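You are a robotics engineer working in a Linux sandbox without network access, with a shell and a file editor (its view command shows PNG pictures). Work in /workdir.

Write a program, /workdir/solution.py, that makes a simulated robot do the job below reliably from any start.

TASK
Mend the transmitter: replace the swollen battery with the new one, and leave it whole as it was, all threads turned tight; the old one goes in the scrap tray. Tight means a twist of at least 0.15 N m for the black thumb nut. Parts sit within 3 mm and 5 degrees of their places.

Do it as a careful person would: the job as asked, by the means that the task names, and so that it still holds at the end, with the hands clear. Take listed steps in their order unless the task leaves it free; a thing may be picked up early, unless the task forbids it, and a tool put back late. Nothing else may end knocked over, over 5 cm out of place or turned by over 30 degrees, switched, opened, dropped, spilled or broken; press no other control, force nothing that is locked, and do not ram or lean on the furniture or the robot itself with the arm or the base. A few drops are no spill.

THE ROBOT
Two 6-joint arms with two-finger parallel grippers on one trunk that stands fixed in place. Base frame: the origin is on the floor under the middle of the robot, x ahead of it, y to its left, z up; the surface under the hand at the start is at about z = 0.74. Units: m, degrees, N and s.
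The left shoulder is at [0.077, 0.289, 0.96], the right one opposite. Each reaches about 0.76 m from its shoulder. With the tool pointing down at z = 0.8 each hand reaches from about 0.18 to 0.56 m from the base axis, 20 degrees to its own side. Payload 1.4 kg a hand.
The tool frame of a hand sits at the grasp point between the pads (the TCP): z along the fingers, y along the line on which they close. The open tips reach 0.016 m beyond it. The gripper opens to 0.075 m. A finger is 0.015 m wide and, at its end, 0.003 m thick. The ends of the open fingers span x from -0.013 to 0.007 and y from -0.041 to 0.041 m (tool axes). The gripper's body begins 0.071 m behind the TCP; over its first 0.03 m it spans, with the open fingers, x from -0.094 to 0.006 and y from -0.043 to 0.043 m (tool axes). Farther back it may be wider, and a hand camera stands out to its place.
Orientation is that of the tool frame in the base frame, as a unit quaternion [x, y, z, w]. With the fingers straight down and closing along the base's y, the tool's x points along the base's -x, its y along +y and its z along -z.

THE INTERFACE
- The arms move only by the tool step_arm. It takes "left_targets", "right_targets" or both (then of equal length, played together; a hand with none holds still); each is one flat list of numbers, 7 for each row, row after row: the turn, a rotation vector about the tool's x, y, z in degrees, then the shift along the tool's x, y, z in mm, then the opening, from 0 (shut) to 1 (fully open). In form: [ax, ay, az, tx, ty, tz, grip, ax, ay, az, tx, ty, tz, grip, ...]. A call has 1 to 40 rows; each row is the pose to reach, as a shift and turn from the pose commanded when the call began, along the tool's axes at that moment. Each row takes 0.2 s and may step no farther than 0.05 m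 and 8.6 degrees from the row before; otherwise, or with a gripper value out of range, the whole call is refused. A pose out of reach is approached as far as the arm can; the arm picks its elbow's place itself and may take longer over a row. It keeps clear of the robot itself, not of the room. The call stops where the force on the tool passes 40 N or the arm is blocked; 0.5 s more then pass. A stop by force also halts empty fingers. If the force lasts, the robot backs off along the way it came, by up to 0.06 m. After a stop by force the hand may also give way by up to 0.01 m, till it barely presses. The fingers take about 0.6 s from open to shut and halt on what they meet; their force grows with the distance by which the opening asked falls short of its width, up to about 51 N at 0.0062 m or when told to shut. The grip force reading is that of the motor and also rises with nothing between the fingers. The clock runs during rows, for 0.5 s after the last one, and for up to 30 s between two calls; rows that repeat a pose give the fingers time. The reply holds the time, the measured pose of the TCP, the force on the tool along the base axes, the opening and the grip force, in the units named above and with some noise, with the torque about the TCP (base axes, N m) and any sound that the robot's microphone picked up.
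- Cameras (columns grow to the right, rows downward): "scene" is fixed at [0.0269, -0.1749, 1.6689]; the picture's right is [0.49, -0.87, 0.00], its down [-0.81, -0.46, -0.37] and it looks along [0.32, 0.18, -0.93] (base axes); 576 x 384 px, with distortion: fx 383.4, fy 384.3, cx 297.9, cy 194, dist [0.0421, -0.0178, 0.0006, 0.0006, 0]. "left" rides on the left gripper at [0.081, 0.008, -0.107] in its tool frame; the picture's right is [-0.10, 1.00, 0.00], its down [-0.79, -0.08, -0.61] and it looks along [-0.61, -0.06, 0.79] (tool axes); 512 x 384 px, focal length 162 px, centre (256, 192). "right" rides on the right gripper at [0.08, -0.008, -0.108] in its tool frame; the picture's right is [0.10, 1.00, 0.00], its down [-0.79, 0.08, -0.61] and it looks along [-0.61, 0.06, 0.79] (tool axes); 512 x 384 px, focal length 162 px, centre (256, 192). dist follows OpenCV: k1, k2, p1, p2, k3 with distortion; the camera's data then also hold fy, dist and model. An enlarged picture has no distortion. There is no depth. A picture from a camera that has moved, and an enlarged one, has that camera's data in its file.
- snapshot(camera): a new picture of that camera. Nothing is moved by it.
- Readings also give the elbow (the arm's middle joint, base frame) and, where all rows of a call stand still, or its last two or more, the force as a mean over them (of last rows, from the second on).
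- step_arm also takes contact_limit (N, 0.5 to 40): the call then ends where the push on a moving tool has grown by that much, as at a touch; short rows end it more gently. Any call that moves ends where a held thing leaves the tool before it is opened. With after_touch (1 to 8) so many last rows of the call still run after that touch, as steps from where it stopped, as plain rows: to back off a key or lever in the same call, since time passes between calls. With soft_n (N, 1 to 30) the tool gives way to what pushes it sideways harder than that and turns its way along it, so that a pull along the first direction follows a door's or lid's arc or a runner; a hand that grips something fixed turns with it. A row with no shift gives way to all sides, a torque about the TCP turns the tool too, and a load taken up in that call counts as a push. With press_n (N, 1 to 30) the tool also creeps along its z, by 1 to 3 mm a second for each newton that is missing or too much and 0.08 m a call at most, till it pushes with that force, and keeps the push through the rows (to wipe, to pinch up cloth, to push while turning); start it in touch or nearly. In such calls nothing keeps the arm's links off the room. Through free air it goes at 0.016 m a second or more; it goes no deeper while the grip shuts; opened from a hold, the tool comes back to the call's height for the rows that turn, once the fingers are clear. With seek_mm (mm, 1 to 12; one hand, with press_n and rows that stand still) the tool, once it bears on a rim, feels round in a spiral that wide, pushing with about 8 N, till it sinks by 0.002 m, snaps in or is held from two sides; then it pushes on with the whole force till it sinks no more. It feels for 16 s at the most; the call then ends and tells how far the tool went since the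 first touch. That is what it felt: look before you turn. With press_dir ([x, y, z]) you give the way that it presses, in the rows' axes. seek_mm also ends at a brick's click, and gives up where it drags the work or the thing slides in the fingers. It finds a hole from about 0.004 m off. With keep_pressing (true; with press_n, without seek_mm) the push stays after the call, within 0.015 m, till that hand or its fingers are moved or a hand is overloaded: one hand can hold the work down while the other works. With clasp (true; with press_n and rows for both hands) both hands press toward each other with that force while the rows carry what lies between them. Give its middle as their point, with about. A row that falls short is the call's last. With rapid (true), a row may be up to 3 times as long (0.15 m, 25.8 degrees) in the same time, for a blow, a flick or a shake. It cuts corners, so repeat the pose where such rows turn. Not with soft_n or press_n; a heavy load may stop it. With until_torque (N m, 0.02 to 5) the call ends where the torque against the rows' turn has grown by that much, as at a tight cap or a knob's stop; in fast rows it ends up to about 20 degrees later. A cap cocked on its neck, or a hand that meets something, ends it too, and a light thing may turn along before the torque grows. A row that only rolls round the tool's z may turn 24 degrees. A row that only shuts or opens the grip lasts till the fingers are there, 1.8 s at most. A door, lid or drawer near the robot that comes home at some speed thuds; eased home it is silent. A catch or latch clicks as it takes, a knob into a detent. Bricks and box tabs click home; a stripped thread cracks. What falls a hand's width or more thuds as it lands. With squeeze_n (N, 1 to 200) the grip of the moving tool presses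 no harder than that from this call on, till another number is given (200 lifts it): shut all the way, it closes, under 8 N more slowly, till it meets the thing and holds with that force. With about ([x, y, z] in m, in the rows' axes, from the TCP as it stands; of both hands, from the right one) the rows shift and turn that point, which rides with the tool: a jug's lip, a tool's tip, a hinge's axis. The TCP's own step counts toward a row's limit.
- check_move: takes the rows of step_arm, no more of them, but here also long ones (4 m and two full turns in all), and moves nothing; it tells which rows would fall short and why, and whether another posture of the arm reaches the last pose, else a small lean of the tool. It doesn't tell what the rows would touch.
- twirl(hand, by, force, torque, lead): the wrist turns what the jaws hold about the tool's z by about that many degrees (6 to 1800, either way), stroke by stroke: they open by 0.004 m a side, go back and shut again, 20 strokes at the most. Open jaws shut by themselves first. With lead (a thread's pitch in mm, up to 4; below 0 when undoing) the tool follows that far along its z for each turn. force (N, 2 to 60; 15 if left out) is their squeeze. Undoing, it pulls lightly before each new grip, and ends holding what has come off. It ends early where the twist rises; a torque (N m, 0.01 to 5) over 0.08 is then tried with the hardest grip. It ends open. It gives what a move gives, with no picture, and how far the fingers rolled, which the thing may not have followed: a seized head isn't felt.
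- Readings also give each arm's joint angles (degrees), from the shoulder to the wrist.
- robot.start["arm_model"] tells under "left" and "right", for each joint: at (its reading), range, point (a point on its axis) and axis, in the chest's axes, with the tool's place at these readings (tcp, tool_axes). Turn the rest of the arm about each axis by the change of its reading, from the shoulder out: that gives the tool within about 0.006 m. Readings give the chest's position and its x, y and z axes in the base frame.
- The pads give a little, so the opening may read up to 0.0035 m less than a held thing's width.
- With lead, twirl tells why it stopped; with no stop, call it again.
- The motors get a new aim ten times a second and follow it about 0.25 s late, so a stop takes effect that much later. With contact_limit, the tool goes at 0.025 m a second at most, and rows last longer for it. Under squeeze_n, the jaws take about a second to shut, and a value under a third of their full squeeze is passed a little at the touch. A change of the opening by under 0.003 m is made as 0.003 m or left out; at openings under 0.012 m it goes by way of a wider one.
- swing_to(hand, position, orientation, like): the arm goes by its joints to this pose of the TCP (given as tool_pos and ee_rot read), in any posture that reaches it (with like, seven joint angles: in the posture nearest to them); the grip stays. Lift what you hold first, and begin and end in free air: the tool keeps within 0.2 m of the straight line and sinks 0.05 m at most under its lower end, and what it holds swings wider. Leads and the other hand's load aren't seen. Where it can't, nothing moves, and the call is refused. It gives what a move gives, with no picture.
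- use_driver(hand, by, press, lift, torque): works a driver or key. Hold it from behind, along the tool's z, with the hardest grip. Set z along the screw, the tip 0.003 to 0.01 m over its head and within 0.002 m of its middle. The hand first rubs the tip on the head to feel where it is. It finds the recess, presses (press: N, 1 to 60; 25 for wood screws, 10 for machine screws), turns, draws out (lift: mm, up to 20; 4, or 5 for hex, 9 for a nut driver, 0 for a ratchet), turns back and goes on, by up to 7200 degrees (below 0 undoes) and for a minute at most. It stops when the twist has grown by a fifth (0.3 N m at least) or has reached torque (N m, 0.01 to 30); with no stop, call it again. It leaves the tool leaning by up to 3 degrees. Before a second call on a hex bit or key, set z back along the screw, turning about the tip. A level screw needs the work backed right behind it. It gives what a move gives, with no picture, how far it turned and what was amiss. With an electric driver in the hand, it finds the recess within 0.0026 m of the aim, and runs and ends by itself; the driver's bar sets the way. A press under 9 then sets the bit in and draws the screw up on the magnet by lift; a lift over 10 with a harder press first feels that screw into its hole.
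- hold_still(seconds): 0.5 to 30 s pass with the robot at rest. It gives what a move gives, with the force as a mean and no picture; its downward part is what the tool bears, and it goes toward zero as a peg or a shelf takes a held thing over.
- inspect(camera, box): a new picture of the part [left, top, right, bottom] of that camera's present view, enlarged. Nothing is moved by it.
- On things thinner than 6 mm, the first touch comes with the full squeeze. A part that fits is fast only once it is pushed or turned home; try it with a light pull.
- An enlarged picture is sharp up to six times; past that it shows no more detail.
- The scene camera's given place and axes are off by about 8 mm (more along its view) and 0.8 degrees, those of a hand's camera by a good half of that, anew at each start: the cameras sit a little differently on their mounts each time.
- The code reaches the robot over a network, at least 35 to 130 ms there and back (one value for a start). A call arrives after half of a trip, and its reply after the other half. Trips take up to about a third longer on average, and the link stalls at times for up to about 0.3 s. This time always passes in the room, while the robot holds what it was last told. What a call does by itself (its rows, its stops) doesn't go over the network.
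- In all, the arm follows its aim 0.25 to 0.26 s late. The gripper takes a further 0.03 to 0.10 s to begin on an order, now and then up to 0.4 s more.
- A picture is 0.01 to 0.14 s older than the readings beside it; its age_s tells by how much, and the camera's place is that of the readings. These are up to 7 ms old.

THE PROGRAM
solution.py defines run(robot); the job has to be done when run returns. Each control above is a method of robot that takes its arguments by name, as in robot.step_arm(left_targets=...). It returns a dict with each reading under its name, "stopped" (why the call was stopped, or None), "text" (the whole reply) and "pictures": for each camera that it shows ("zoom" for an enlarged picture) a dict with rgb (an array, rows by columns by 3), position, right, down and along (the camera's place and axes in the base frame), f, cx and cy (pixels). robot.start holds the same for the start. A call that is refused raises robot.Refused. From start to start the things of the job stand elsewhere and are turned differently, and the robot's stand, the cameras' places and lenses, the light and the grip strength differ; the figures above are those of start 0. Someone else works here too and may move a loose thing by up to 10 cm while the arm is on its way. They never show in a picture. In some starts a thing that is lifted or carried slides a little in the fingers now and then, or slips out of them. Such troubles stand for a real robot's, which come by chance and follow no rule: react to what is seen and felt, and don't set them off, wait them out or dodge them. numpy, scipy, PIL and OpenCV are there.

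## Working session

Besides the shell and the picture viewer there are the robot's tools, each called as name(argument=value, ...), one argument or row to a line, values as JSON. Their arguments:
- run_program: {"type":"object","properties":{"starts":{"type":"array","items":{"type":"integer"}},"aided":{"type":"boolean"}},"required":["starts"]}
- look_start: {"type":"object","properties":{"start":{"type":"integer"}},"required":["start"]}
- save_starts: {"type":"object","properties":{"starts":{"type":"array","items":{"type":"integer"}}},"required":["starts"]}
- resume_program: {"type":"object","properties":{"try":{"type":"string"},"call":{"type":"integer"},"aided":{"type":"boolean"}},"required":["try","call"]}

Start 0 reads:
time_s: 0.0
left_tool_pos: [0.3125, 0.1045, 0.9631]
left_ee_rot: [0.004, 1.0, 0.002, -0.01]
left_ft_force: [-0.4, 0.0, -0.1]
left_wrist_torque: [-0.03, -0.01, -0.02]
left_grip_width: 0.0749
left_grip_force: 0.0
left_joint angles: [33.2, 19.3, 0.0, 86.0, 75.7, 89.6, 32.8]
left_elbow: [0.1498, 0.2409, 1.209]
right_tool_pos: [0.3296, -0.2159, 0.9629]
right_ee_rot: [0.001, 1.0, 0.004, 0.002]
right_ft_force: [-1.0, -0.2, -0.6]
right_wrist_torque: [-0.02, -0.01, 0.01]
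right_grip_width: 0.0749
right_grip_force: 0.0
right_joint angles: [14.8, 11.3, 0.0, 95.9, 72.4, 89.6, 14.8]
right_elbow: [0.1289, -0.282, 1.2189]
chest position: [-0.0, 0.0001, 0.96]
chest axes: [[1.0, -0.0004, 0.0], [0.0004, 1.0, 0.0], [0.0, 0.0, 1.0]]
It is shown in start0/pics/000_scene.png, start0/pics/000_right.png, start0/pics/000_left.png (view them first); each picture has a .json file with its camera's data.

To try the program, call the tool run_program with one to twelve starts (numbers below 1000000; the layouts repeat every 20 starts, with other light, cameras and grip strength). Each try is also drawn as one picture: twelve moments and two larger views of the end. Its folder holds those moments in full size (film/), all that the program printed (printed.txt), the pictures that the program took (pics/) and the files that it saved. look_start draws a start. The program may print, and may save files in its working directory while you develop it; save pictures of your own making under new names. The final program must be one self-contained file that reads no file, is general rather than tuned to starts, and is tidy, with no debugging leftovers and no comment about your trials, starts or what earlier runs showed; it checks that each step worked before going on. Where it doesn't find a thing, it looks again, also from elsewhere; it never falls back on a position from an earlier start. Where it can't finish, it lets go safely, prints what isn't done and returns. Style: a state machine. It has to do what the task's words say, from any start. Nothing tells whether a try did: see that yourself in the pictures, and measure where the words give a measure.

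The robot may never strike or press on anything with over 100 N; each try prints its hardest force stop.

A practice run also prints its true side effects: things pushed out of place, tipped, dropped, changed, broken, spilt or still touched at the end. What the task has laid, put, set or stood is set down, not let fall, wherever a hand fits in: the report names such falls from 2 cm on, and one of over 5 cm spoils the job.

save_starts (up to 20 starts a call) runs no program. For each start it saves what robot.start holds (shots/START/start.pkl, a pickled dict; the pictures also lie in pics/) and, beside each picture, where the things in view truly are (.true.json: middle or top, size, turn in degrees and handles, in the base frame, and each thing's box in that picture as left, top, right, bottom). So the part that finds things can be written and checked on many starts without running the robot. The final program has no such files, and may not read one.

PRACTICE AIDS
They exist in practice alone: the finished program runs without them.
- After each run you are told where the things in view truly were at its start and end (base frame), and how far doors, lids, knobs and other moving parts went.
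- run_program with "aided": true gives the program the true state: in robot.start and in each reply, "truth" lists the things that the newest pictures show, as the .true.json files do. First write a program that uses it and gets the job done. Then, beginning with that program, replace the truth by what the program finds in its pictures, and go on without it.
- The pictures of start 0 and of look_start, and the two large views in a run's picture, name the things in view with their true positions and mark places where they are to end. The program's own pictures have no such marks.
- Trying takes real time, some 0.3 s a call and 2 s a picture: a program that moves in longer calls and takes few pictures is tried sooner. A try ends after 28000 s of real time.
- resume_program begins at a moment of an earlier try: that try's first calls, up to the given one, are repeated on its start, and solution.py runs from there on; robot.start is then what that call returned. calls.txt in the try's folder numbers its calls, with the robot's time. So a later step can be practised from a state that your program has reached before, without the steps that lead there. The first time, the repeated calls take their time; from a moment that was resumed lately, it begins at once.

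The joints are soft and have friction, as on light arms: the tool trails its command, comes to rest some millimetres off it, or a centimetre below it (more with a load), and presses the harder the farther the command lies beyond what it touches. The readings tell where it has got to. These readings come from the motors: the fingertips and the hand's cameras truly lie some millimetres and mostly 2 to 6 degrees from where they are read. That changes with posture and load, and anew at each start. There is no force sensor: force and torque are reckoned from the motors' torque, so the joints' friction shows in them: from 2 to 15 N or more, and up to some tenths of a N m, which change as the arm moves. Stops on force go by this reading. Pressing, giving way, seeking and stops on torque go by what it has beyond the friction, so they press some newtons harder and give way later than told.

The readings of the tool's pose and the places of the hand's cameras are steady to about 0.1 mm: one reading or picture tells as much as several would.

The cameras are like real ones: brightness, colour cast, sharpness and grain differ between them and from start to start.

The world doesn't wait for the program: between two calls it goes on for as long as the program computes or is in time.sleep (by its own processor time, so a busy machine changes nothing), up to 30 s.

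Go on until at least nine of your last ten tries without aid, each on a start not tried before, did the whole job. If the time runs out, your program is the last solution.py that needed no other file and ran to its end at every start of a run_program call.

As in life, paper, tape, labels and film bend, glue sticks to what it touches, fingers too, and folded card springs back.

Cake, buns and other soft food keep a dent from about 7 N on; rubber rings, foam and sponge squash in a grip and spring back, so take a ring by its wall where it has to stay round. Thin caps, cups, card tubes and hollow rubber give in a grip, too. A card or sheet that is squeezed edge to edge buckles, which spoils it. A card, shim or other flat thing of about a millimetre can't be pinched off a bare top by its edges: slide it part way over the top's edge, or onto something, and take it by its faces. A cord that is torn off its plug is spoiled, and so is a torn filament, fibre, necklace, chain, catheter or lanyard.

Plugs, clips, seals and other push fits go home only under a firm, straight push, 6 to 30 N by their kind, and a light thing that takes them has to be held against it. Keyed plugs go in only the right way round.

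```bash
cd /workdir; ls -laR . | head -50; cat start0/pics/*.json; nproc; free -g; python3 -V
```

```text
.:
total 16
drwxr-xr-x  4 agent agent 4096 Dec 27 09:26 .
drwxr-xr-x 22 root  root  4096 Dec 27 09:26 ..
drwxr-xr-x  2 agent agent 4096 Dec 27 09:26 pics
drwxr-xr-x  3 agent agent 4096 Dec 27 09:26 start0

./pics:
total 8
drwxr-xr-x 2 agent agent 4096 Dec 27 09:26 .
drwxr-xr-x 4 agent agent 4096 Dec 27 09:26 ..

./start0:
total 12
drwxr-xr-x 3 agent agent 4096 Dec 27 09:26 .
drwxr-xr-x 4 agent agent 4096 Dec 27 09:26 ..
drwxr-xr-x 2 agent agent 4096 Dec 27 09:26 pics

./start0/pics:
total 804
drwxr-xr-x 2 agent agent   4096 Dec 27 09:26 .
drwxr-xr-x 3 agent agent   4096 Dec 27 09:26 ..
-rw-r--r-- 1 agent agent    196 Jan  1  1970 000_left.json
-rw-r--r-- 1 agent agent 236137 Jan  1  1970 000_left.png
-rw-r--r-- 1 agent agent    198 Jan  1  1970 000_right.json
-rw-r--r-- 1 agent agent 272592 Jan  1  1970 000_right.png
-rw-r--r-- 1 agent agent    277 Jan  1  1970 000_scene.json
-rw-r--r-- 1 agent agent 290709 Jan  1  1970 000_scene.png
{"position": [0.2339, 0.1119, 1.072], "right": [0.1055, 0.9944, 0.0019], "down": [0.7984, -0.0858, 0.596], "along": [0.5928, -0.0615, -0.803], "f": 161.7, "cx": 256.0, "cy": 192.0, "age_s": 0.038}{"position": [0.2483, -0.2243, 1.0705], "right": [-0.0959, 0.9954, 0.0094], "down": [0.7856, 0.0698, 0.6148], "along": [0.6112, 0.0664, -0.7886], "f": 161.7, "cx": 256.0, "cy": 192.0, "age_s": 0.03}{"position": [0.0269, -0.1749, 1.6689], "right": [0.4909, -0.8712, 0.0], "down": [-0.8104, -0.4566, -0.3671], "along": [0.3198, 0.1802, -0.9302], "f": 383.4, "cx": 297.9, "cy": 194.0, "fy": 384.3, "dist": [0.0421, -0.0178, 0.0006, 0.0006, 0], "model": "radial", "age_s": 0.082}2
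               total        used        free      shared  buff/cache   available
Mem:               3           0           3           0           0           3
Swap:              0           0           0
Python 3.13.15
```

View /workdir/start0/pics/000_scene.png

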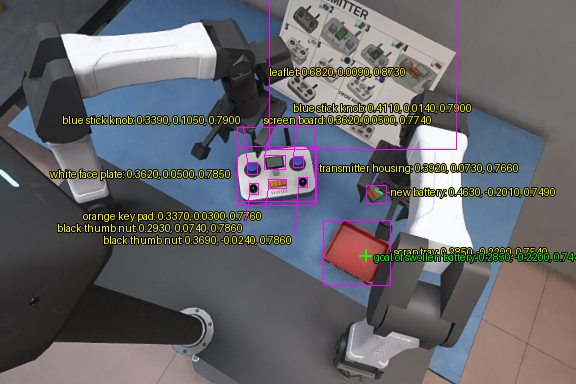

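View /workdir/start0/pics/000_right.png

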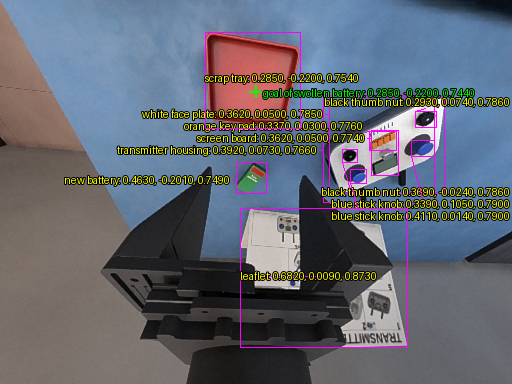

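View /workdir/start0/pics/000_left.png

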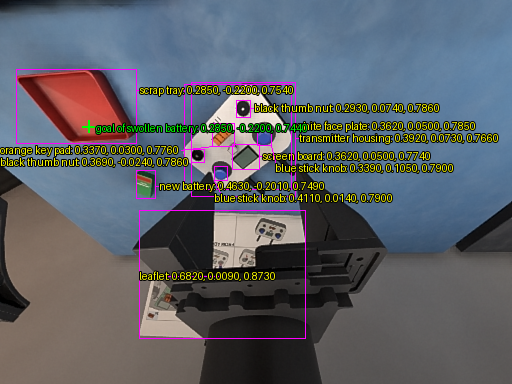

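save_starts(
  starts=[0,1,2,3,4,5,6,7,8,9,10,11,12,13,14,15,16,17,18,19],
)

```text
shots/0: start.pkl, pics/000_scene.true.json, pics/000_right.true.json, pics/000_left.true.json
shots/1: start.pkl, pics/000_scene.true.json, pics/000_right.true.json, pics/000_left.true.json
shots/2: start.pkl, pics/000_scene.true.json, pics/000_right.true.json, pics/000_left.true.json
shots/3: start.pkl, pics/000_scene.true.json, pics/000_right.true.json, pics/000_left.true.json
shots/4: start.pkl, pics/000_scene.true.json, pics/000_right.true.json, pics/000_left.true.json
shots/5: start.pkl, pics/000_scene.true.json, pics/000_right.true.json, pics/000_left.true.json
shots/6: start.pkl, pics/000_scene.true.json, pics/000_right.true.json, pics/000_left.true.json
shots/7: start.pkl, pics/000_scene.true.json, pics/000_right.true.json, pics/000_left.true.json
shots/8: start.pkl, pics/000_scene.true.json, pics/000_right.true.json, pics/000_left.true.json
shots/9: start.pkl, pics/000_scene.true.json, pics/000_right.true.json, pics/000_left.true.json
shots/10: start.pkl, pics/000_scene.true.json, pics/000_right.true.json, pics/000_left.true.json
shots/11: start.pkl, pics/000_scene.true.json, pics/000_right.true.json, pics/000_left.true.json
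shots/12: start.pkl, pics/000_scene.true.json, pics/000_right.true.json, pics/000_left.true.json
shots/13: start.pkl, pics/000_scene.true.json, pics/000_right.true.json, pics/000_left.true.json
shots/14: start.pkl, pics/000_scene.true.json, pics/000_right.true.json, pics/000_left.true.json
shots/15: start.pkl, pics/000_scene.true.json, pics/000_right.true.json, pics/000_left.true.json
shots/16: start.pkl, pics/000_scene.true.json, pics/000_right.true.json, pics/000_left.true.json
shots/17: start.pkl, pics/000_scene.true.json, pics/000_right.true.json, pics/000_left.true.json
shots/18: start.pkl, pics/000_scene.true.json, pics/000_right.true.json, pics/000_left.true.json
shots/19: start.pkl, pics/000_scene.true.json, pics/000_right.true.json, pics/000_left.true.json
```

```bash
cd /workdir; cat > solution.py <<'EOF'
def run(robot):
    print({k:v for k,v in robot.start.items() if k not in ('pictures',)})
    print([m for m in dir(robot) if not m.startswith('__')])
    r=robot.inspect(camera='scene', box=[265,0,460,150]); print(r['text'])
    r=robot.inspect(camera='scene', box=[275,0,371,64]); print(r['text'])
    r=robot.inspect(camera='scene', box=[350,20,446,84]); print(r['text'])
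    r=robot.inspect(camera='scene', box=[280,50,376,114]); print(r['text'])
    r=robot.inspect(camera='scene', box=[350,70,456,150]); print(r['text'])
    r=robot.inspect(camera='scene', box=[225,120,335,210]); print(r['text'])
    r=robot.inspect(camera='left', box=[180,70,310,200]); print(r['text'])
    r=robot.inspect(camera='right', box=[220,150,285,205]); print(r['text'])
    print({k:(v if k!='rgb' else v.shape) for k,v in r['pictures']['zoom'].items()})
    print(r.keys())
EOF
```

```text
(no output)
```

run_program(
  starts=[0],
  aided=true,
)

```text
start 0: the program ran to its end; ended at 1 s after 8 calls; force stops 0; side effects: none; picture: runs/002_start0/film.png
truly, at the start (base frame, m): transmitter housing middle [0.392, 0.073, 0.766], turned -52.0 degrees; screen board middle [0.362, 0.05, 0.774], turned -52.0 degrees; orange key pad middle [0.337, 0.03, 0.776], turned -52.0 degrees; white face plate middle [0.362, 0.05, 0.785], turned -52.0 degrees; new battery middle [0.463, -0.201, 0.749], turned 60.0 degrees; black thumb nut middle [0.293, 0.074, 0.786], turned -52.0 degrees; black thumb nut middle [0.369, -0.024, 0.786], turned -52.0 degrees; blue stick knob middle [0.339, 0.105, 0.79], turned -52.0 degrees; blue stick knob middle [0.411, 0.014, 0.79], turned -52.0 degrees; scrap top [0.285, -0.22, 0.744], turned -90.0 degrees; scrap tray middle [0.285, -0.22, 0.754], turned -90.0 degrees; leaflet middle [0.682, 0.009, 0.873], turned -95.0 degrees
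truly, at the end (base frame, m): transmitter housing middle [0.392, 0.073, 0.766], turned -52.0 degrees; screen board middle [0.362, 0.05, 0.774], turned -52.0 degrees; orange key pad middle [0.337, 0.03, 0.776], turned -52.0 degrees; white face plate middle [0.362, 0.05, 0.785], turned -52.0 degrees; new battery middle [0.463, -0.201, 0.749], turned 60.0 degrees; black thumb nut middle [0.293, 0.074, 0.786], turned -52.0 degrees; black thumb nut middle [0.369, -0.024, 0.786], turned -52.0 degrees; blue stick knob middle [0.339, 0.105, 0.79], turned -52.0 degrees; blue stick knob middle [0.411, 0.014, 0.79], turned -52.0 degrees; scrap top [0.285, -0.22, 0.744], turned -90.0 degrees; scrap tray middle [0.285, -0.22, 0.754], turned -90.0 degrees; leaflet middle [0.682, 0.009, 0.873], turned -95.0 degrees
.0}, {'name': 'scrap tray', 'centre': [0.285, -0.22, 0.754], 'size': [0.13, 0.11, 0.028], 'yaw': -90.0, 'tilt': 0, 'foot_top_z': [0.74, 0.768]}, {'name': 'leaflet', 'centre': [0.682, 0.009, 0.873], 'size': [0.42, 0.193, 0.265], 'yaw': -95.0, 'tilt': 0, 'foot_top_z': [0.74, 1.005]}], 'arm_model': {'left': {'at': [33.21, 19.34, 0.0, 85.97, 75.72, 89.55, 32.81], 'range': [[-148.0, 173.0], [-88.0, 118.0], [0.0, 0.0], [2.0, 175.0], [-88.0, 88.0], [2.0, 178.0], [-118.0, 118.0]], 'point': [[0.06, 0.3, -0.0409], [0.0767, 0.289, 0.0], [0.0767, 0.289, 0.0], [0.1499, 0.2411, 0.2491], [0.3608, 0.103, 0.2423], [0.3928, 0.0822, 0.1676], [0.3591, 0.1039, 0.133]], 'axis': [[0.0, 0.0, -1.0], [0.5477, 0.8367, 0.0], [0.0, 0.0, 0.0], [0.5477, 0.8367, 0.0], [0.5477, 0.8367, 0.0], [0.8366, -0.5476, -0.018], [0.0194, -0.0033, 0.9998]], 'slides': [False, False, False, False, False, False, False], 'tcp': [0.3125, 0.1046, 0.0029], 'tool_axes': [[-0.9998, 0.0068, 0.0194], [0.0069, 1.0, 0.0032], [-0.0194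, 0.0033, -0.9998]]}, 'right': {'at': [14.81, 11.34, 0.0, 95.94, 72.42, 89.56, 14.84], 'range': [[-148.0, 173.0], [-88.0, 118.0], [0.0, 0.0], [2.0, 175.0], [-88.0, 88.0], [2.0, 178.0], [-118.0, 118.0]], 'point': [[0.06, -0.3, -0.0409], [0.0793, -0.2949, 0.0], [0.0793, -0.2949, 0.0], [0.1295, -0.2816, 0.2588], [0.3729, -0.2172, 0.2434], [0.4115, -0.2071, 0.1696], [0.3734, -0.2169, 0.1341]], 'axis': [[0.0, 0.0, 1.0], [-0.2556, 0.9668, 0.0], [0.0, 0.0, 0.0], [-0.2556, 0.9668, 0.0], [-0.2556, 0.9668, 0.0], [-0.9668, -0.2556, -0.0053], [0.0031, 0.0088, -1.0]], 'slides': [False, False, False, False, False, False, False], 'tcp': [0.3298, -0.2157, 0.003], 'tool_axes': [[-1.0, 0.0006, -0.0031], [0.0006, 1.0, 0.0088], [0.0031, 0.0088, -1.0]]}}}
['Refused', '_answer', '_n', 'start']
2.59 times; it has an f, cx and cy of its own
6.03 times; it has an f, cx and cy of its own
6.05 times; it has an f, cx and cy of its own
6.02 times; it has an f, cx and cy of its own
4.83 times; it has an f, cx and cy of its own
4.28 times; it has an f, cx and cy of its own
2.95 times; it has an f, cx and cy of its own
6.98 times; it has an f, cx and cy of its own
{'position': array([ 0.2484, -0.2243,  1.0705]), 'right': array([-0.0957,  0.9954,  0.0096]), 'down': array([0.7856, 0.0696, 0.6148]), 'along': array([ 0.6112,  0.0664, -0.7886]), 'f': 1129.1, 'cx': 280.4, 'cy': 293.2, 'age_s': 0.042, 'rgb': (384, 512, 3)}
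dict_keys(['stopped', 'text', '6.98 times; it has an f, cx and cy of its own', 'truth', 'pictures'])
```

```bash
cd /workdir; ls -R runs | head -60; cat runs/002_start0/printed.txt; cat runs/002_start0/calls.txt; cat shots/0/pics/000_scene.true.json
```

```text
runs:
002_start0

runs/002_start0:
calls.txt
film
film.png
pics
printed.txt
solution.py

runs/002_start0/film:
00_0s.png
01_0s.png
02_0s.png
03_0s.png
04_0s.png
05_0s.png
06_1s.png
07_1s.png
08_1s.png
09_1s.png
10_1s.png
11_1s.png

runs/002_start0/pics:
000_left.json
000_left.png
000_right.json
000_right.png
000_scene.json
000_scene.png
001_zoom.json
001_zoom.png
002_zoom.json
002_zoom.png
003_zoom.json
003_zoom.png
004_zoom.json
004_zoom.png
005_zoom.json
005_zoom.png
006_zoom.json
006_zoom.png
007_zoom.json
007_zoom.png
008_zoom.json
008_zoom.png
{'stopped': None, 'text': 'time_s: 0.0\nleft_tool_pos: [0.3125, 0.1045, 0.9631]\nleft_ee_rot: [0.004, 1.0, 0.002, -0.01]\nleft_ft_force: [-0.4, 0.0, -0.1]\nleft_wrist_torque: [-0.03, -0.01, -0.02]\nleft_grip_width: 0.0749\nleft_grip_force: 0.0\nleft_joint angles: [33.2, 19.3, 0.0, 86.0, 75.7, 89.6, 32.8]\nleft_elbow: [0.1498, 0.2409, 1.209]\nright_tool_pos: [0.3296, -0.2159, 0.9629]\nright_ee_rot: [0.001, 1.0, 0.004, 0.002]\nright_ft_force: [-1.0, -0.2, -0.6]\nright_wrist_torque: [-0.02, -0.01, 0.01]\nright_grip_width: 0.0749\nright_grip_force: 0.0\nright_joint angles: [14.8, 11.3, 0.0, 95.9, 72.4, 89.6, 14.8]\nright_elbow: [0.1289, -0.282, 1.2189]\nchest position: [-0.0, 0.0001, 0.96]\nchest axes: [[1.0, -0.0004, 0.0], [0.0004, 1.0, 0.0], [0.0, 0.0, 1.0]]', 'time_s': 0.0, 'left_tool_pos': [0.3125, 0.1045, 0.9631], 'left_ee_rot': [0.004, 1.0, 0.002, -0.01], 'left_ft_force': [-0.4, 0.0, -0.1], 'left_wrist_torque': [-0.03, -0.01, -0.02], 'left_grip_width': 0.0749, 'left_grip_force':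 0.0, 'left_joint angles': [33.2, 19.3, 0.0, 86.0, 75.7, 89.6, 32.8], 'left_elbow': [0.1498, 0.2409, 1.209], 'right_tool_pos': [0.3296, -0.2159, 0.9629], 'right_ee_rot': [0.001, 1.0, 0.004, 0.002], 'right_ft_force': [-1.0, -0.2, -0.6], 'right_wrist_torque': [-0.02, -0.01, 0.01], 'right_grip_width': 0.0749, 'right_grip_force': 0.0, 'right_joint angles': [14.8, 11.3, 0.0, 95.9, 72.4, 89.6, 14.8], 'right_elbow': [0.1289, -0.282, 1.2189], 'chest position': [-0.0, 0.0001, 0.96], 'chest axes': [[1.0, -0.0004, 0.0], [0.0004, 1.0, 0.0], [0.0, 0.0, 1.0]], 'truth': [{'name': 'transmitter housing', 'centre': [0.392, 0.073, 0.766], 'size': [0.194, 0.205, 0.052], 'yaw': -52.0, 'tilt': 0, 'foot_top_z': [0.74, 0.792]}, {'name': 'screen board', 'centre': [0.362, 0.05, 0.774], 'size': [0.056, 0.117, 0.016], 'yaw': -52.0, 'tilt': 0, 'foot_top_z': [0.765, 0.782]}, {'name': 'orange key pad', 'centre': [0.337, 0.03, 0.776], 'size': [0.046, 0.024, 0.017], 'yaw': -52.0, 'tilt': 0, 'foot_top_z': [0.767, 0.784]}, {'name': 'white face plate', 'centre': [0.362, 0.05, 0.785], 'size': [0.19, 0.13, 0.023], 'yaw': -52.0, 'tilt': 0, 'foot_top_z': [0.774, 0.797]}, {'name': 'new battery', 'centre': [0.463, -0.201, 0.749], 'size': [0.036, 0.07, 0.018], 'yaw': 60.0, 'tilt': 0, 'foot_top_z': [0.74, 0.758]}, {'name': 'black thumb nut', 'centre': [0.293, 0.074, 0.786], 'size': [0.023, 0.023, 0.014], 'yaw': -52.0, 'tilt': 0, 'foot_top_z': [0.779, 0.793]}, {'name': 'black thumb nut', 'centre': [0.369, -0.024, 0.786], 'size': [0.023, 0.023, 0.014], 'yaw': -52.0, 'tilt': 0, 'foot_top_z': [0.779, 0.793]}, {'name': 'blue stick knob', 'centre': [0.339, 0.105, 0.79], 'size': [0.025, 0.025, 0.018], 'yaw': -52.0, 'tilt': 0, 'foot_top_z': [0.781, 0.799]}, {'name': 'blue stick knob', 'centre': [0.411, 0.014, 0.79], 'size':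 [0.025, 0.025, 0.018], 'yaw': -52.0, 'tilt': 0, 'foot_top_z': [0.781, 0.799]}, {'name': 'scrap', 'top': [0.285, -0.22, 0.744], 'size': [0.124, 0.104], 'yaw': -90.0}, {'name': 'scrap tray', 'centre': [0.285, -0.22, 0.754], 'size': [0.13, 0.11, 0.028], 'yaw': -90.0, 'tilt': 0, 'foot_top_z': [0.74, 0.768]}, {'name': 'leaflet', 'centre': [0.682, 0.009, 0.873], 'size': [0.42, 0.193, 0.265], 'yaw': -95.0, 'tilt': 0, 'foot_top_z': [0.74, 1.005]}], 'arm_model': {'left': {'at': [33.21, 19.34, 0.0, 85.97, 75.72, 89.55, 32.81], 'range': [[-148.0, 173.0], [-88.0, 118.0], [0.0, 0.0], [2.0, 175.0], [-88.0, 88.0], [2.0, 178.0], [-118.0, 118.0]], 'point': [[0.06, 0.3, -0.0409], [0.0767, 0.289, 0.0], [0.0767, 0.289, 0.0], [0.1499, 0.2411, 0.2491], [0.3608, 0.103, 0.2423], [0.3928, 0.0822, 0.1676], [0.3591, 0.1039, 0.133]], 'axis': [[0.0, 0.0, -1.0], [0.5477, 0.8367, 0.0], [0.0, 0.0, 0.0], [0.5477, 0.8367, 0.0], [0.5477, 0.8367, 0.0], [0.8366, -0.5476, -0.018], [0.0194, -0.0033, 0.9998]], 'slides': [False, False, False, False, False, False, False], 'tcp': [0.3125, 0.1046, 0.0029], 'tool_axes': [[-0.9998, 0.0068, 0.0194], [0.0069, 1.0, 0.0032], [-0.0194, 0.0033, -0.9998]]}, 'right': {'at': [14.81, 11.34, 0.0, 95.94, 72.42, 89.56, 14.84], 'range': [[-148.0, 173.0], [-88.0, 118.0], [0.0, 0.0], [2.0, 175.0], [-88.0, 88.0], [2.0, 178.0], [-118.0, 118.0]], 'point': [[0.06, -0.3, -0.0409], [0.0793, -0.2949, 0.0], [0.0793, -0.2949, 0.0], [0.1295, -0.2816, 0.2588], [0.3729, -0.2172, 0.2434], [0.4115, -0.2071, 0.1696], [0.3734, -0.2169, 0.1341]], 'axis': [[0.0, 0.0, 1.0], [-0.2556, 0.9668, 0.0], [0.0, 0.0, 0.0], [-0.2556, 0.9668, 0.0], [-0.2556, 0.9668, 0.0], [-0.9668, -0.2556, -0.0053], [0.0031, 0.0088, -1.0]], 'slides': [False, False, False, False, False, False, False], 'tcp': [0.3298, -0.2157,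 0.003], 'tool_axes': [[-1.0, 0.0006, -0.0031], [0.0006, 1.0, 0.0088], [0.0031, 0.0088, -1.0]]}}}
['Refused', '_answer', '_n', 'start']
2.59 times; it has an f, cx and cy of its own
6.03 times; it has an f, cx and cy of its own
6.05 times; it has an f, cx and cy of its own
6.02 times; it has an f, cx and cy of its own
4.83 times; it has an f, cx and cy of its own
4.28 times; it has an f, cx and cy of its own
2.95 times; it has an f, cx and cy of its own
6.98 times; it has an f, cx and cy of its own
{'position': array([ 0.2484, -0.2243,  1.0705]), 'right': array([-0.0957,  0.9954,  0.0096]), 'down': array([0.7856, 0.0696, 0.6148]), 'along': array([ 0.6112,  0.0664, -0.7886]), 'f': 1129.1, 'cx': 280.4, 'cy': 293.2, 'age_s': 0.042, 'rgb': (384, 512, 3)}
dict_keys(['stopped', 'text', '6.98 times; it has an f, cx and cy of its own', 'truth', 'pictures'])
1 0.1 s inspect
2 0.1 s inspect
3 0.3 s inspect
4 0.4 s inspect
5 0.4 s inspect
6 0.5 s inspect
7 0.6 s inspect
8 0.7 s inspect
{"time_s": 0.0, "things": [{"name": "transmitter housing", "centre": [0.392, 0.073, 0.766], "size": [0.194, 0.205, 0.052], "yaw": -52.0, "tilt": 0, "foot_top_z": [0.74, 0.792], "box": [237, 127, 315, 205]}, {"name": "screen board", "centre": [0.362, 0.05, 0.774], "size": [0.056, 0.117, 0.016], "yaw": -52.0, "tilt": 0, "foot_top_z": [0.765, 0.782], "box": [264, 155, 285, 169]}, {"name": "orange key pad", "centre": [0.337, 0.03, 0.776], "size": [0.046, 0.024, 0.017], "yaw": -52.0, "tilt": 0, "foot_top_z": [0.767, 0.784], "box": [268, 179, 286, 188]}, {"name": "white face plate", "centre": [0.362, 0.05, 0.785], "size": [0.19, 0.13, 0.023], "yaw": -52.0, "tilt": 0, "foot_top_z": [0.774, 0.797], "box": [237, 146, 316, 201]}, {"name": "new battery", "centre": [0.463, -0.201, 0.749], "size": [0.036, 0.07, 0.018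], "yaw": 60.0, "tilt": 0, "foot_top_z": [0.74, 0.758], "box": [366, 185, 386, 203]}, {"name": "black thumb nut", "centre": [0.293, 0.074, 0.786], "size": [0.023, 0.023, 0.014], "yaw": -52.0, "tilt": 0, "foot_top_z": [0.779, 0.793], "box": [249, 183, 258, 194]}, {"name": "black thumb nut", "centre": [0.369, -0.024, 0.786], "size": [0.023, 0.023, 0.014], "yaw": -52.0, "tilt": 0, "foot_top_z": [0.779, 0.793], "box": [298, 177, 307, 187]}, {"name": "blue stick knob", "centre": [0.339, 0.105, 0.79], "size": [0.025, 0.025, 0.018], "yaw": -52.0, "tilt": 0, "foot_top_z": [0.781, 0.799], "box": [247, 162, 257, 174]}, {"name": "blue stick knob", "centre": [0.411, 0.014, 0.79], "size": [0.025, 0.025, 0.018], "yaw": -52.0, "tilt": 0, "foot_top_z": [0.781, 0.799], "box": [293, 156, 303, 167]}, {"name": "scrap", "top": [0.285, -0.22, 0.744], "size": [0.124, 0.104], "yaw": -90.0}, {"name": "scrap tray", "centre": [0.285, -0.22, 0.754], "size": [0.13, 0.11, 0.028], "yaw": -90.0, "tilt": 0, "foot_top_z": [0.74, 0.768], "box": [323, 220, 390, 285]}, {"name": "leaflet", "centre": [0.682, 0.009, 0.873], "size": [0.42, 0.193, 0.265], "yaw": -95.0, "tilt": 0, "foot_top_z": [0.74, 1.005], "box": [269, -5, 456, 149]}]}
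```

View /workdir/runs/002_start0/pics/001_zoom.png

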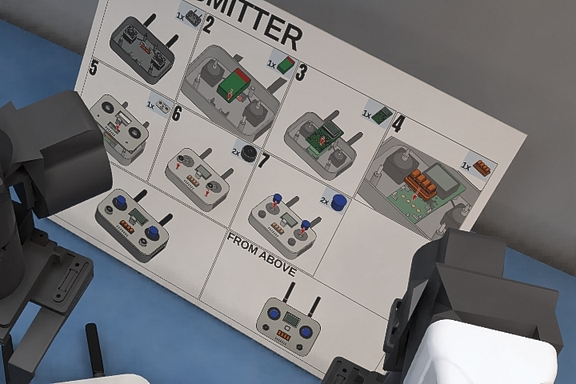

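View /workdir/runs/002_start0/pics/006_zoom.png

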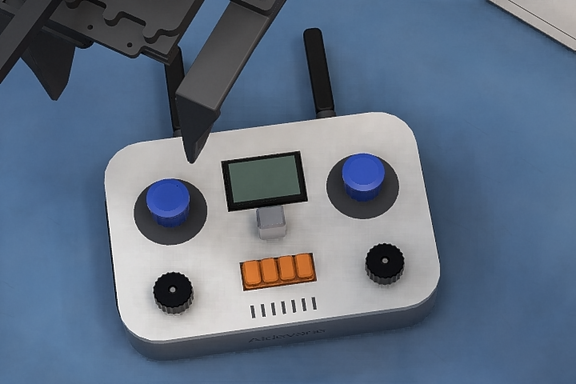

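View /workdir/runs/002_start0/pics/007_zoom.png

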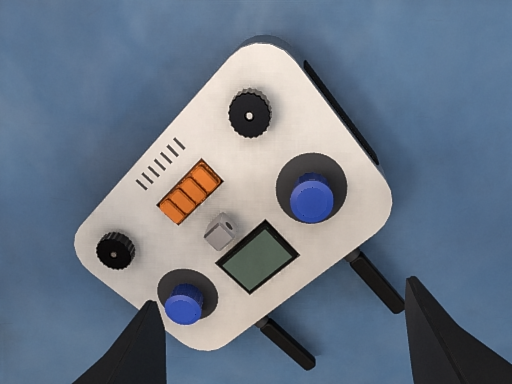

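View /workdir/runs/002_start0/pics/008_zoom.png

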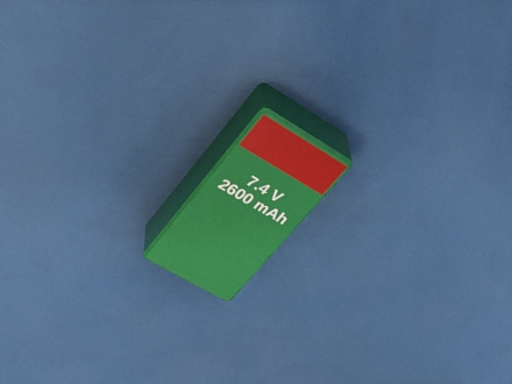

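View /workdir/runs/002_start0/film.png

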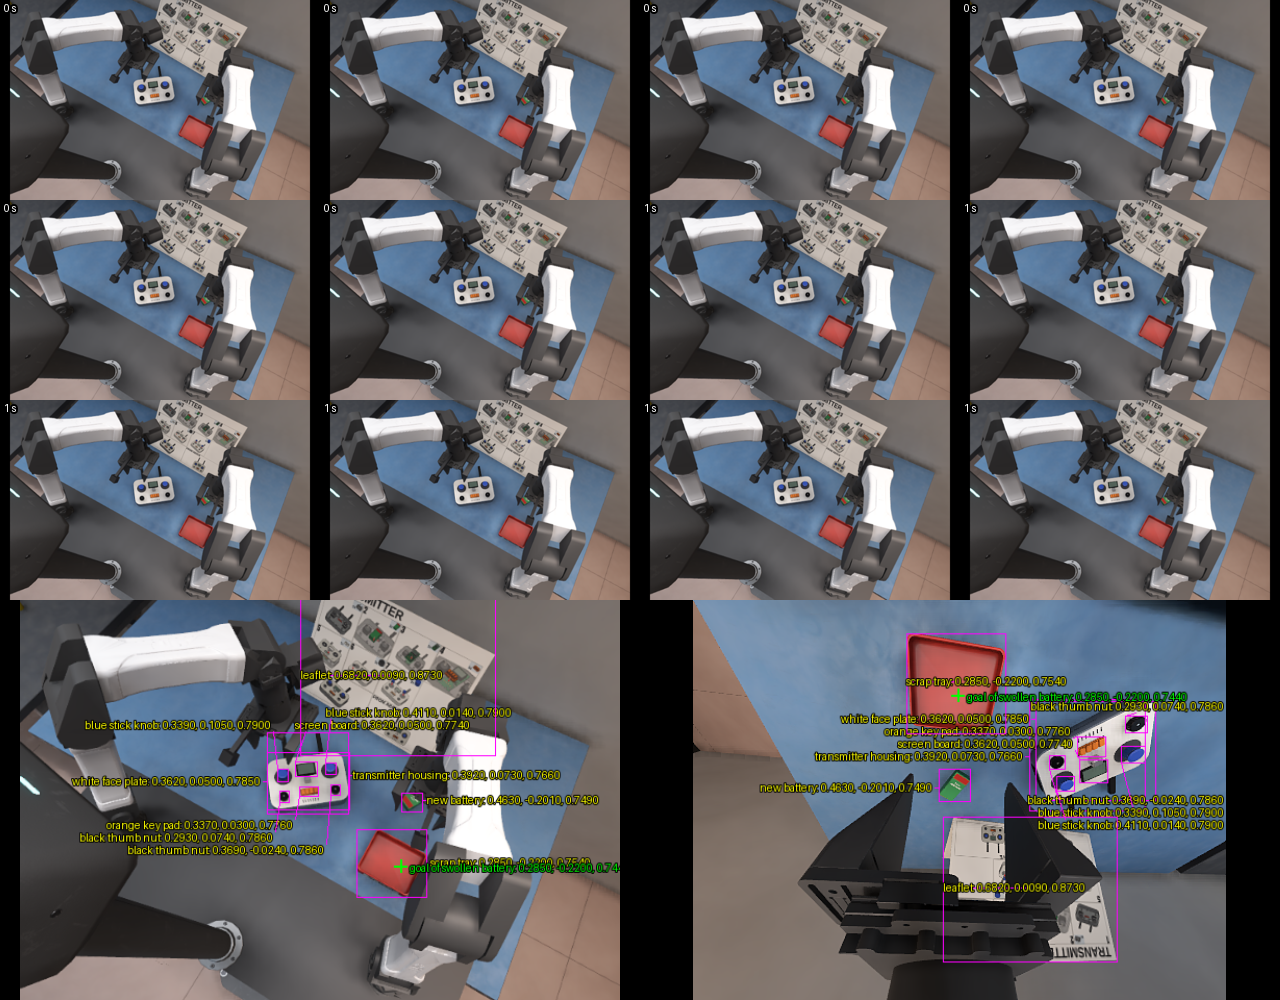

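View /workdir/runs/002_start0/pics/002_zoom.png

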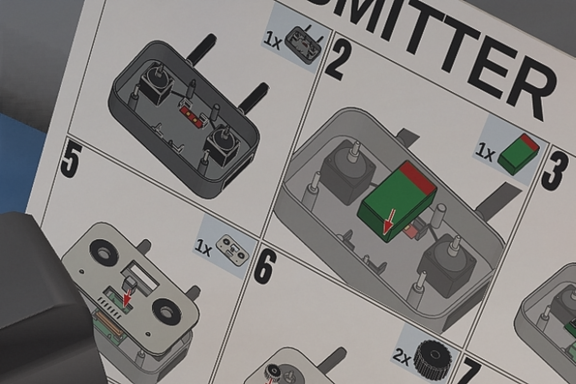

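View /workdir/runs/002_start0/pics/003_zoom.png

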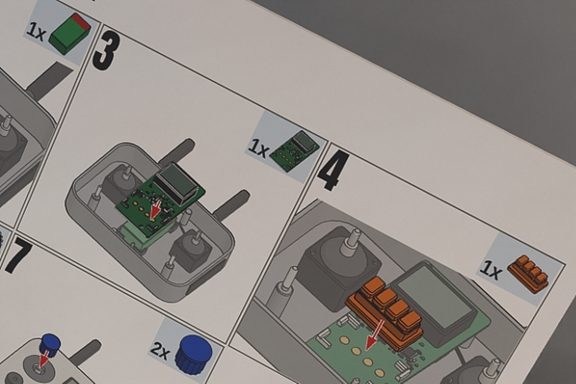

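View /workdir/runs/002_start0/pics/004_zoom.png

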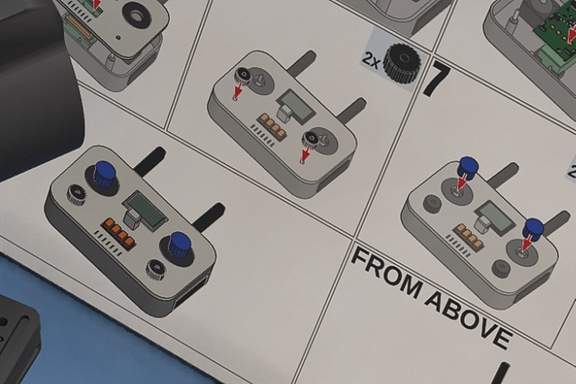

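```bash
cd /workdir; cat > mont.py <<'EOF'
import sys, cv2, numpy as np
def montage(files, out, cols=4, w=480, labels=None):
    ims=[]
    for i,f in enumerate(files):
        im=cv2.imread(f) if isinstance(f,str) else f
        h=int(im.shape[0]*w/im.shape[1]); im=cv2.resize(im,(w,h),interpolation=cv2.INTER_AREA)
        t=labels[i] if labels else (f.split('/')[-1] if isinstance(f,str) else str(i))
        cv2.putText(im,t,(3,14),cv2.FONT_HERSHEY_SIMPLEX,0.45,(0,255,255),1)
        ims.append(im)
    H=max(i.shape[0] for i in ims)
    ims=[cv2.copyMakeBorder(i,0,H-i.shape[0],0,0,cv2.BORDER_CONSTANT) for i in ims]
    while len(ims)%cols: ims.append(np.zeros_like(ims[0]))
    cv2.imwrite(out,np.vstack([np.hstack(ims[i:i+cols]) for i in range(0,len(ims),cols)]))
if __name__=='__main__':
    montage(sys.argv[4:],sys.argv[1],int(sys.argv[2]),int(sys.argv[3]))
EOF
python3 - <<'EOF'
import pickle, json, numpy as np
from mont import montage
montage([f'shots/{i}/pics/000_scene.png' for i in range(20)],'m.png',4,440,[str(i) for i in range(20)])
for i in range(20):
    s=pickle.load(open(f'shots/{i}/start.pkl','rb'))
    T={}
    for c in ('scene','left','right'):
        for t in json.load(open(f'shots/{i}/pics/000_{c}.true.json'))['things']: T[t['name']]=t
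    f=lambda n:(T[n]['centre'],T[n]['yaw']) if n in T else None
    print(i,'plate',f('white face plate'),'batt',f('new battery'),'tray',f('scrap tray'),'leaf',f('leaflet'),[n for n in T if n not in ('transmitter housing','screen board','orange key pad','white face plate','new battery','black thumb nut','blue stick knob','scrap','scrap tray','leaflet')])
    print('   ',s['left_tool_pos'],s['right_tool_pos'],s['chest position'],s['chest axes'][0], s['pictures']['scene']['position'],s['pictures']['scene']['f'],s['pictures']['left']['f'],s['pictures']['right']['f'], T['white face plate']['size'],T['new battery']['size'])
EOF
```

```text
0 plate ([0.362, 0.05, 0.785], -52.0) batt ([0.463, -0.201, 0.749], 60.0) tray ([0.285, -0.22, 0.754], -90.0) leaf ([0.682, 0.009, 0.873], -95.0) []
    [0.3125, 0.1045, 0.9631] [0.3296, -0.2159, 0.9629] [-0.0, 0.0001, 0.96] [1.0, -0.0004, 0.0] [ 0.0269 -0.1749  1.6689] 383.4 161.7 161.7 [0.19, 0.13, 0.023] [0.036, 0.07, 0.018]
1 plate ([0.338, 0.276, 0.785], -129.0) batt ([0.474, -0.048, 0.749], 171.0) tray ([0.335, -0.22, 0.754], -90.0) leaf None []
    [0.2839, 0.3349, 0.9615] [0.2725, 0.0169, 0.9639] [0.0001, 0.0001, 0.96] [1.0, -0.0004, 0.0] [ 0.2257 -0.0241  1.7522] 415.7 161.7 161.7 [0.19, 0.13, 0.023] [0.036, 0.07, 0.018]
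2 plate ([0.386, 0.303, 0.785], -118.0) batt ([0.497, 0.026, 0.749], -138.0) tray ([0.464, -0.15, 0.754], 33.0) leaf None []
    [0.2841, 0.3716, 0.9616] [0.2726, -0.0045, 0.9642] [0.0002, 0.0, 0.96] [1.0, -0.0004, 0.0] [0.2522 0.0075 1.7527] 523.4 161.7 161.7 [0.19, 0.13, 0.023] [0.036, 0.07, 0.018]
3 plate ([0.298, 0.197, 0.785], -134.0) batt ([0.597, -0.078, 0.749], -121.0) tray ([0.285, -0.17, 0.754], -90.0) leaf ([0.63, 0.213, 0.873], -85.0) []
    [0.3006, 0.258, 1.0115] [0.2721, -0.0083, 0.9639] [-0.0002, -0.0, 0.96] [1.0, -0.0004, 0.0] [-0.2281  0.798   1.6654] 523.4 161.7 161.7 [0.19, 0.13, 0.023] [0.036, 0.07, 0.018]
4 plate ([0.469, 0.149, 0.785], -130.0) batt ([0.546, -0.11, 0.749], -69.0) tray ([0.385, -0.27, 0.754], -90.0) leaf None []
    [0.3315, 0.2121, 0.9627] [0.2679, -0.0562, 0.9631] [-0.0002, 0.0001, 0.9601] [1.0, -0.0004, 0.0] [ 0.292  -0.07    1.7522] 469.4 161.7 161.7 [0.19, 0.13, 0.023] [0.036, 0.07, 0.018]
5 plate ([0.493, 0.28, 0.785], -134.0) batt ([0.552, -0.16, 0.749], 168.0) tray ([0.351, -0.043, 0.754], 54.0) leaf None []
    [0.302, 0.3472, 0.9901] [0.272, -0.0309, 0.9631] [0.0, 0.0001, 0.9599] [1.0, -0.0004, 0.0] [0.1311 0.0914 2.1014] 523.4 161.7 161.7 [0.19, 0.13, 0.023] [0.036, 0.07, 0.018]
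6 plate ([0.498, 0.134, 0.785], -121.0) batt ([0.557, -0.089, 0.749], -59.0) tray ([0.435, -0.22, 0.754], -90.0) leaf None []
    [0.2872, 0.1697, 1.0215] [0.3233, -0.0813, 0.9638] [-0.0001, -0.0001, 0.96] [1.0, 0.0, 0.0] [ 0.248  -0.1332  1.6946] 473.4 161.7 161.7 [0.19, 0.13, 0.023] [0.036, 0.07, 0.018]
7 plate ([0.42, 0.318, 0.785], -122.0) batt ([0.443, 0.093, 0.749], 94.0) tray ([0.477, -0.092, 0.754], 91.0) leaf None []
    [0.187, 0.6228, 0.9624] [0.2737, 0.0116, 0.9635] [0.0, 0.0, 0.96] [1.0, -0.0004, 0.0] [0.1162 0.6732 1.6317] 523.4 161.7 161.7 [0.19, 0.13, 0.023] [0.036, 0.07, 0.018]
8 plate ([0.416, 0.173, 0.785], -84.0) batt ([0.454, -0.202, 0.749], 85.0) tray ([0.37, -0.061, 0.754], -73.0) leaf ([0.721, 0.185, 0.873], -94.0) []
    [0.3167, 0.236, 0.9621] [0.2658, -0.0638, 0.963] [0.0, 0.0, 0.9599] [1.0, -0.0004, 0.0] [ 0.1841 -0.0351  1.7412] 407.3 161.7 161.7 [0.19, 0.13, 0.023] [0.036, 0.07, 0.018]
9 plate ([0.455, 0.054, 0.785], -99.0) batt ([0.323, 0.229, 0.749], 2.0) tray ([0.335, -0.17, 0.754], -90.0) leaf None []
    [0.2896, 0.1651, 1.0271] [0.3161, -0.1055, 0.9634] [-0.0, -0.0001, 0.9601] [1.0, -0.0004, 0.0] [ 0.1324 -0.0541  1.7621] 365.7 161.7 161.7 [0.19, 0.13, 0.023] [0.036, 0.07, 0.018]
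10 plate ([0.343, 0.06, 0.785], -24.0) batt ([0.523, -0.084, 0.749], 112.0) tray ([0.285, -0.22, 0.754], -90.0) leaf ([0.702, 0.135, 0.873], -93.0) []
    [0.3024, 0.1447, 0.9626] [0.3001, -0.145, 0.9631] [0.0001, -0.0003, 0.9599] [1.0, -0.0004, 0.0] [ 0.0241 -0.0276  2.1048] 523.4 161.7 161.7 [0.19, 0.13, 0.023] [0.036, 0.07, 0.018]
11 plate ([0.438, 0.159, 0.785], -97.0) batt ([0.423, -0.048, 0.749], 150.0) tray ([0.335, -0.22, 0.754], -90.0) leaf None []
    [0.3232, 0.2278, 1.0295] [0.2663, -0.0652, 0.9979] [0.0001, -0.0001, 0.9599] [1.0, -0.0004, 0.0] [0.1081 0.0524 1.7175] 500.6 161.7 161.7 [0.19, 0.13, 0.023] [0.036, 0.07, 0.018]
12 plate ([0.361, 0.212, 0.785], -114.0) batt ([0.441, -0.003, 0.749], 53.0) tray ([0.285, -0.17, 0.754], -90.0) leaf None []
    [0.2789, 0.2795, 1.0006] [0.2734, -0.0092, 0.963] [-0.0, -0.0001, 0.96] [1.0, -0.0004, 0.0] [0.0458 0.0522 2.1149] 523.4 161.7 161.7 [0.19, 0.13, 0.023] [0.036, 0.07, 0.018]
13 plate ([0.33, 0.167, 0.785], -96.0) batt ([0.48, -0.013, 0.749], -156.0) tray ([0.268, -0.049, 0.754], -91.0) leaf ([0.688, -0.045, 0.873], -82.0) []
    [0.3403, 0.241, 0.9631] [0.2716, -0.031, 0.9635] [-0.0, -0.0001, 0.96] [1.0, -0.0004, 0.0] [0.1659 0.0952 1.7519] 390.9 161.7 161.7 [0.19, 0.13, 0.023] [0.036, 0.07, 0.018]
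14 plate ([0.486, 0.31, 0.785], -137.0) batt ([0.651, 0.025, 0.749], 104.0) tray ([0.447, -0.002, 0.754], 110.0) leaf None []
    [0.1736, 0.5298, 0.9616] [0.2718, -0.0134, 0.9635] [-0.0, -0.0001, 0.96] [1.0, -0.0004, 0.0] [0.2233 0.0296 1.7248] 431.6 161.7 161.7 [0.19, 0.13, 0.023] [0.036, 0.07, 0.018]
15 plate ([0.353, 0.043, 0.785], -87.0) batt ([0.632, -0.226, 0.749], -125.0) tray ([0.335, -0.27, 0.754], -90.0) leaf ([0.652, 0.127, 0.873], -84.0) []
    [0.3108, 0.1216, 0.9642] [0.2988, -0.1492, 0.963] [0.0, 0.0, 0.9601] [1.0, -0.0004, 0.0] [-0.0867  0.8076  1.6206] 523.4 161.7 161.7 [0.19, 0.13, 0.023] [0.036, 0.07, 0.018]
16 plate ([0.448, 0.086, 0.785], -35.0) batt ([0.484, -0.079, 0.749], 68.0) tray ([0.385, -0.22, 0.754], -90.0) leaf None []
    [0.2977, 0.1505, 1.0089] [0.3116, -0.123, 0.9629] [0.0001, -0.0001, 0.9603] [1.0, -0.0004, 0.0] [ 0.2079 -0.0353  1.7576] 523.4 161.7 161.7 [0.19, 0.13, 0.023] [0.036, 0.07, 0.018]
17 plate ([0.368, 0.306, 0.785], -93.0) batt ([0.242, 0.11, 0.749], -27.0) tray ([0.48, -0.004, 0.754], -153.0) leaf ([0.639, 0.326, 0.873], -88.0) []
    [0.275, 0.3563, 1.0233] [0.2726, 0.0033, 0.964] [0.0001, -0.0, 0.9599] [1.0, -0.0004, 0.0] [-0.1027  0.6559  1.4511] 523.4 161.7 161.7 [0.19, 0.13, 0.023] [0.036, 0.07, 0.018]
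18 plate ([0.357, 0.32, 0.785], -117.0) batt ([0.23, 0.106, 0.749], -70.0) tray ([0.285, -0.12, 0.754], -90.0) leaf ([0.664, 0.169, 0.873], -90.0) []
    [0.3037, 0.439, 0.9624] [0.2735, -0.0019, 0.9634] [-0.0001, -0.0001, 0.9599] [1.0, -0.0004, 0.0] [0.1093 0.1265 1.7438] 406.1 161.7 161.7 [0.19, 0.13, 0.023] [0.036, 0.07, 0.018]
19 plate ([0.522, 0.05, 0.785], -28.0) batt ([0.51, -0.129, 0.749], -68.0) tray ([0.435, -0.27, 0.754], -90.0) leaf None []
    [0.2694, 0.4533, 1.0006] [0.341, -0.1966, 0.9629] [-0.0001, -0.0002, 0.9599] [1.0, -0.0004, 0.0] [0.1459 0.0838 1.7467] 473.6 161.7 161.7 [0.19, 0.13, 0.023] [0.036, 0.07, 0.018]
```

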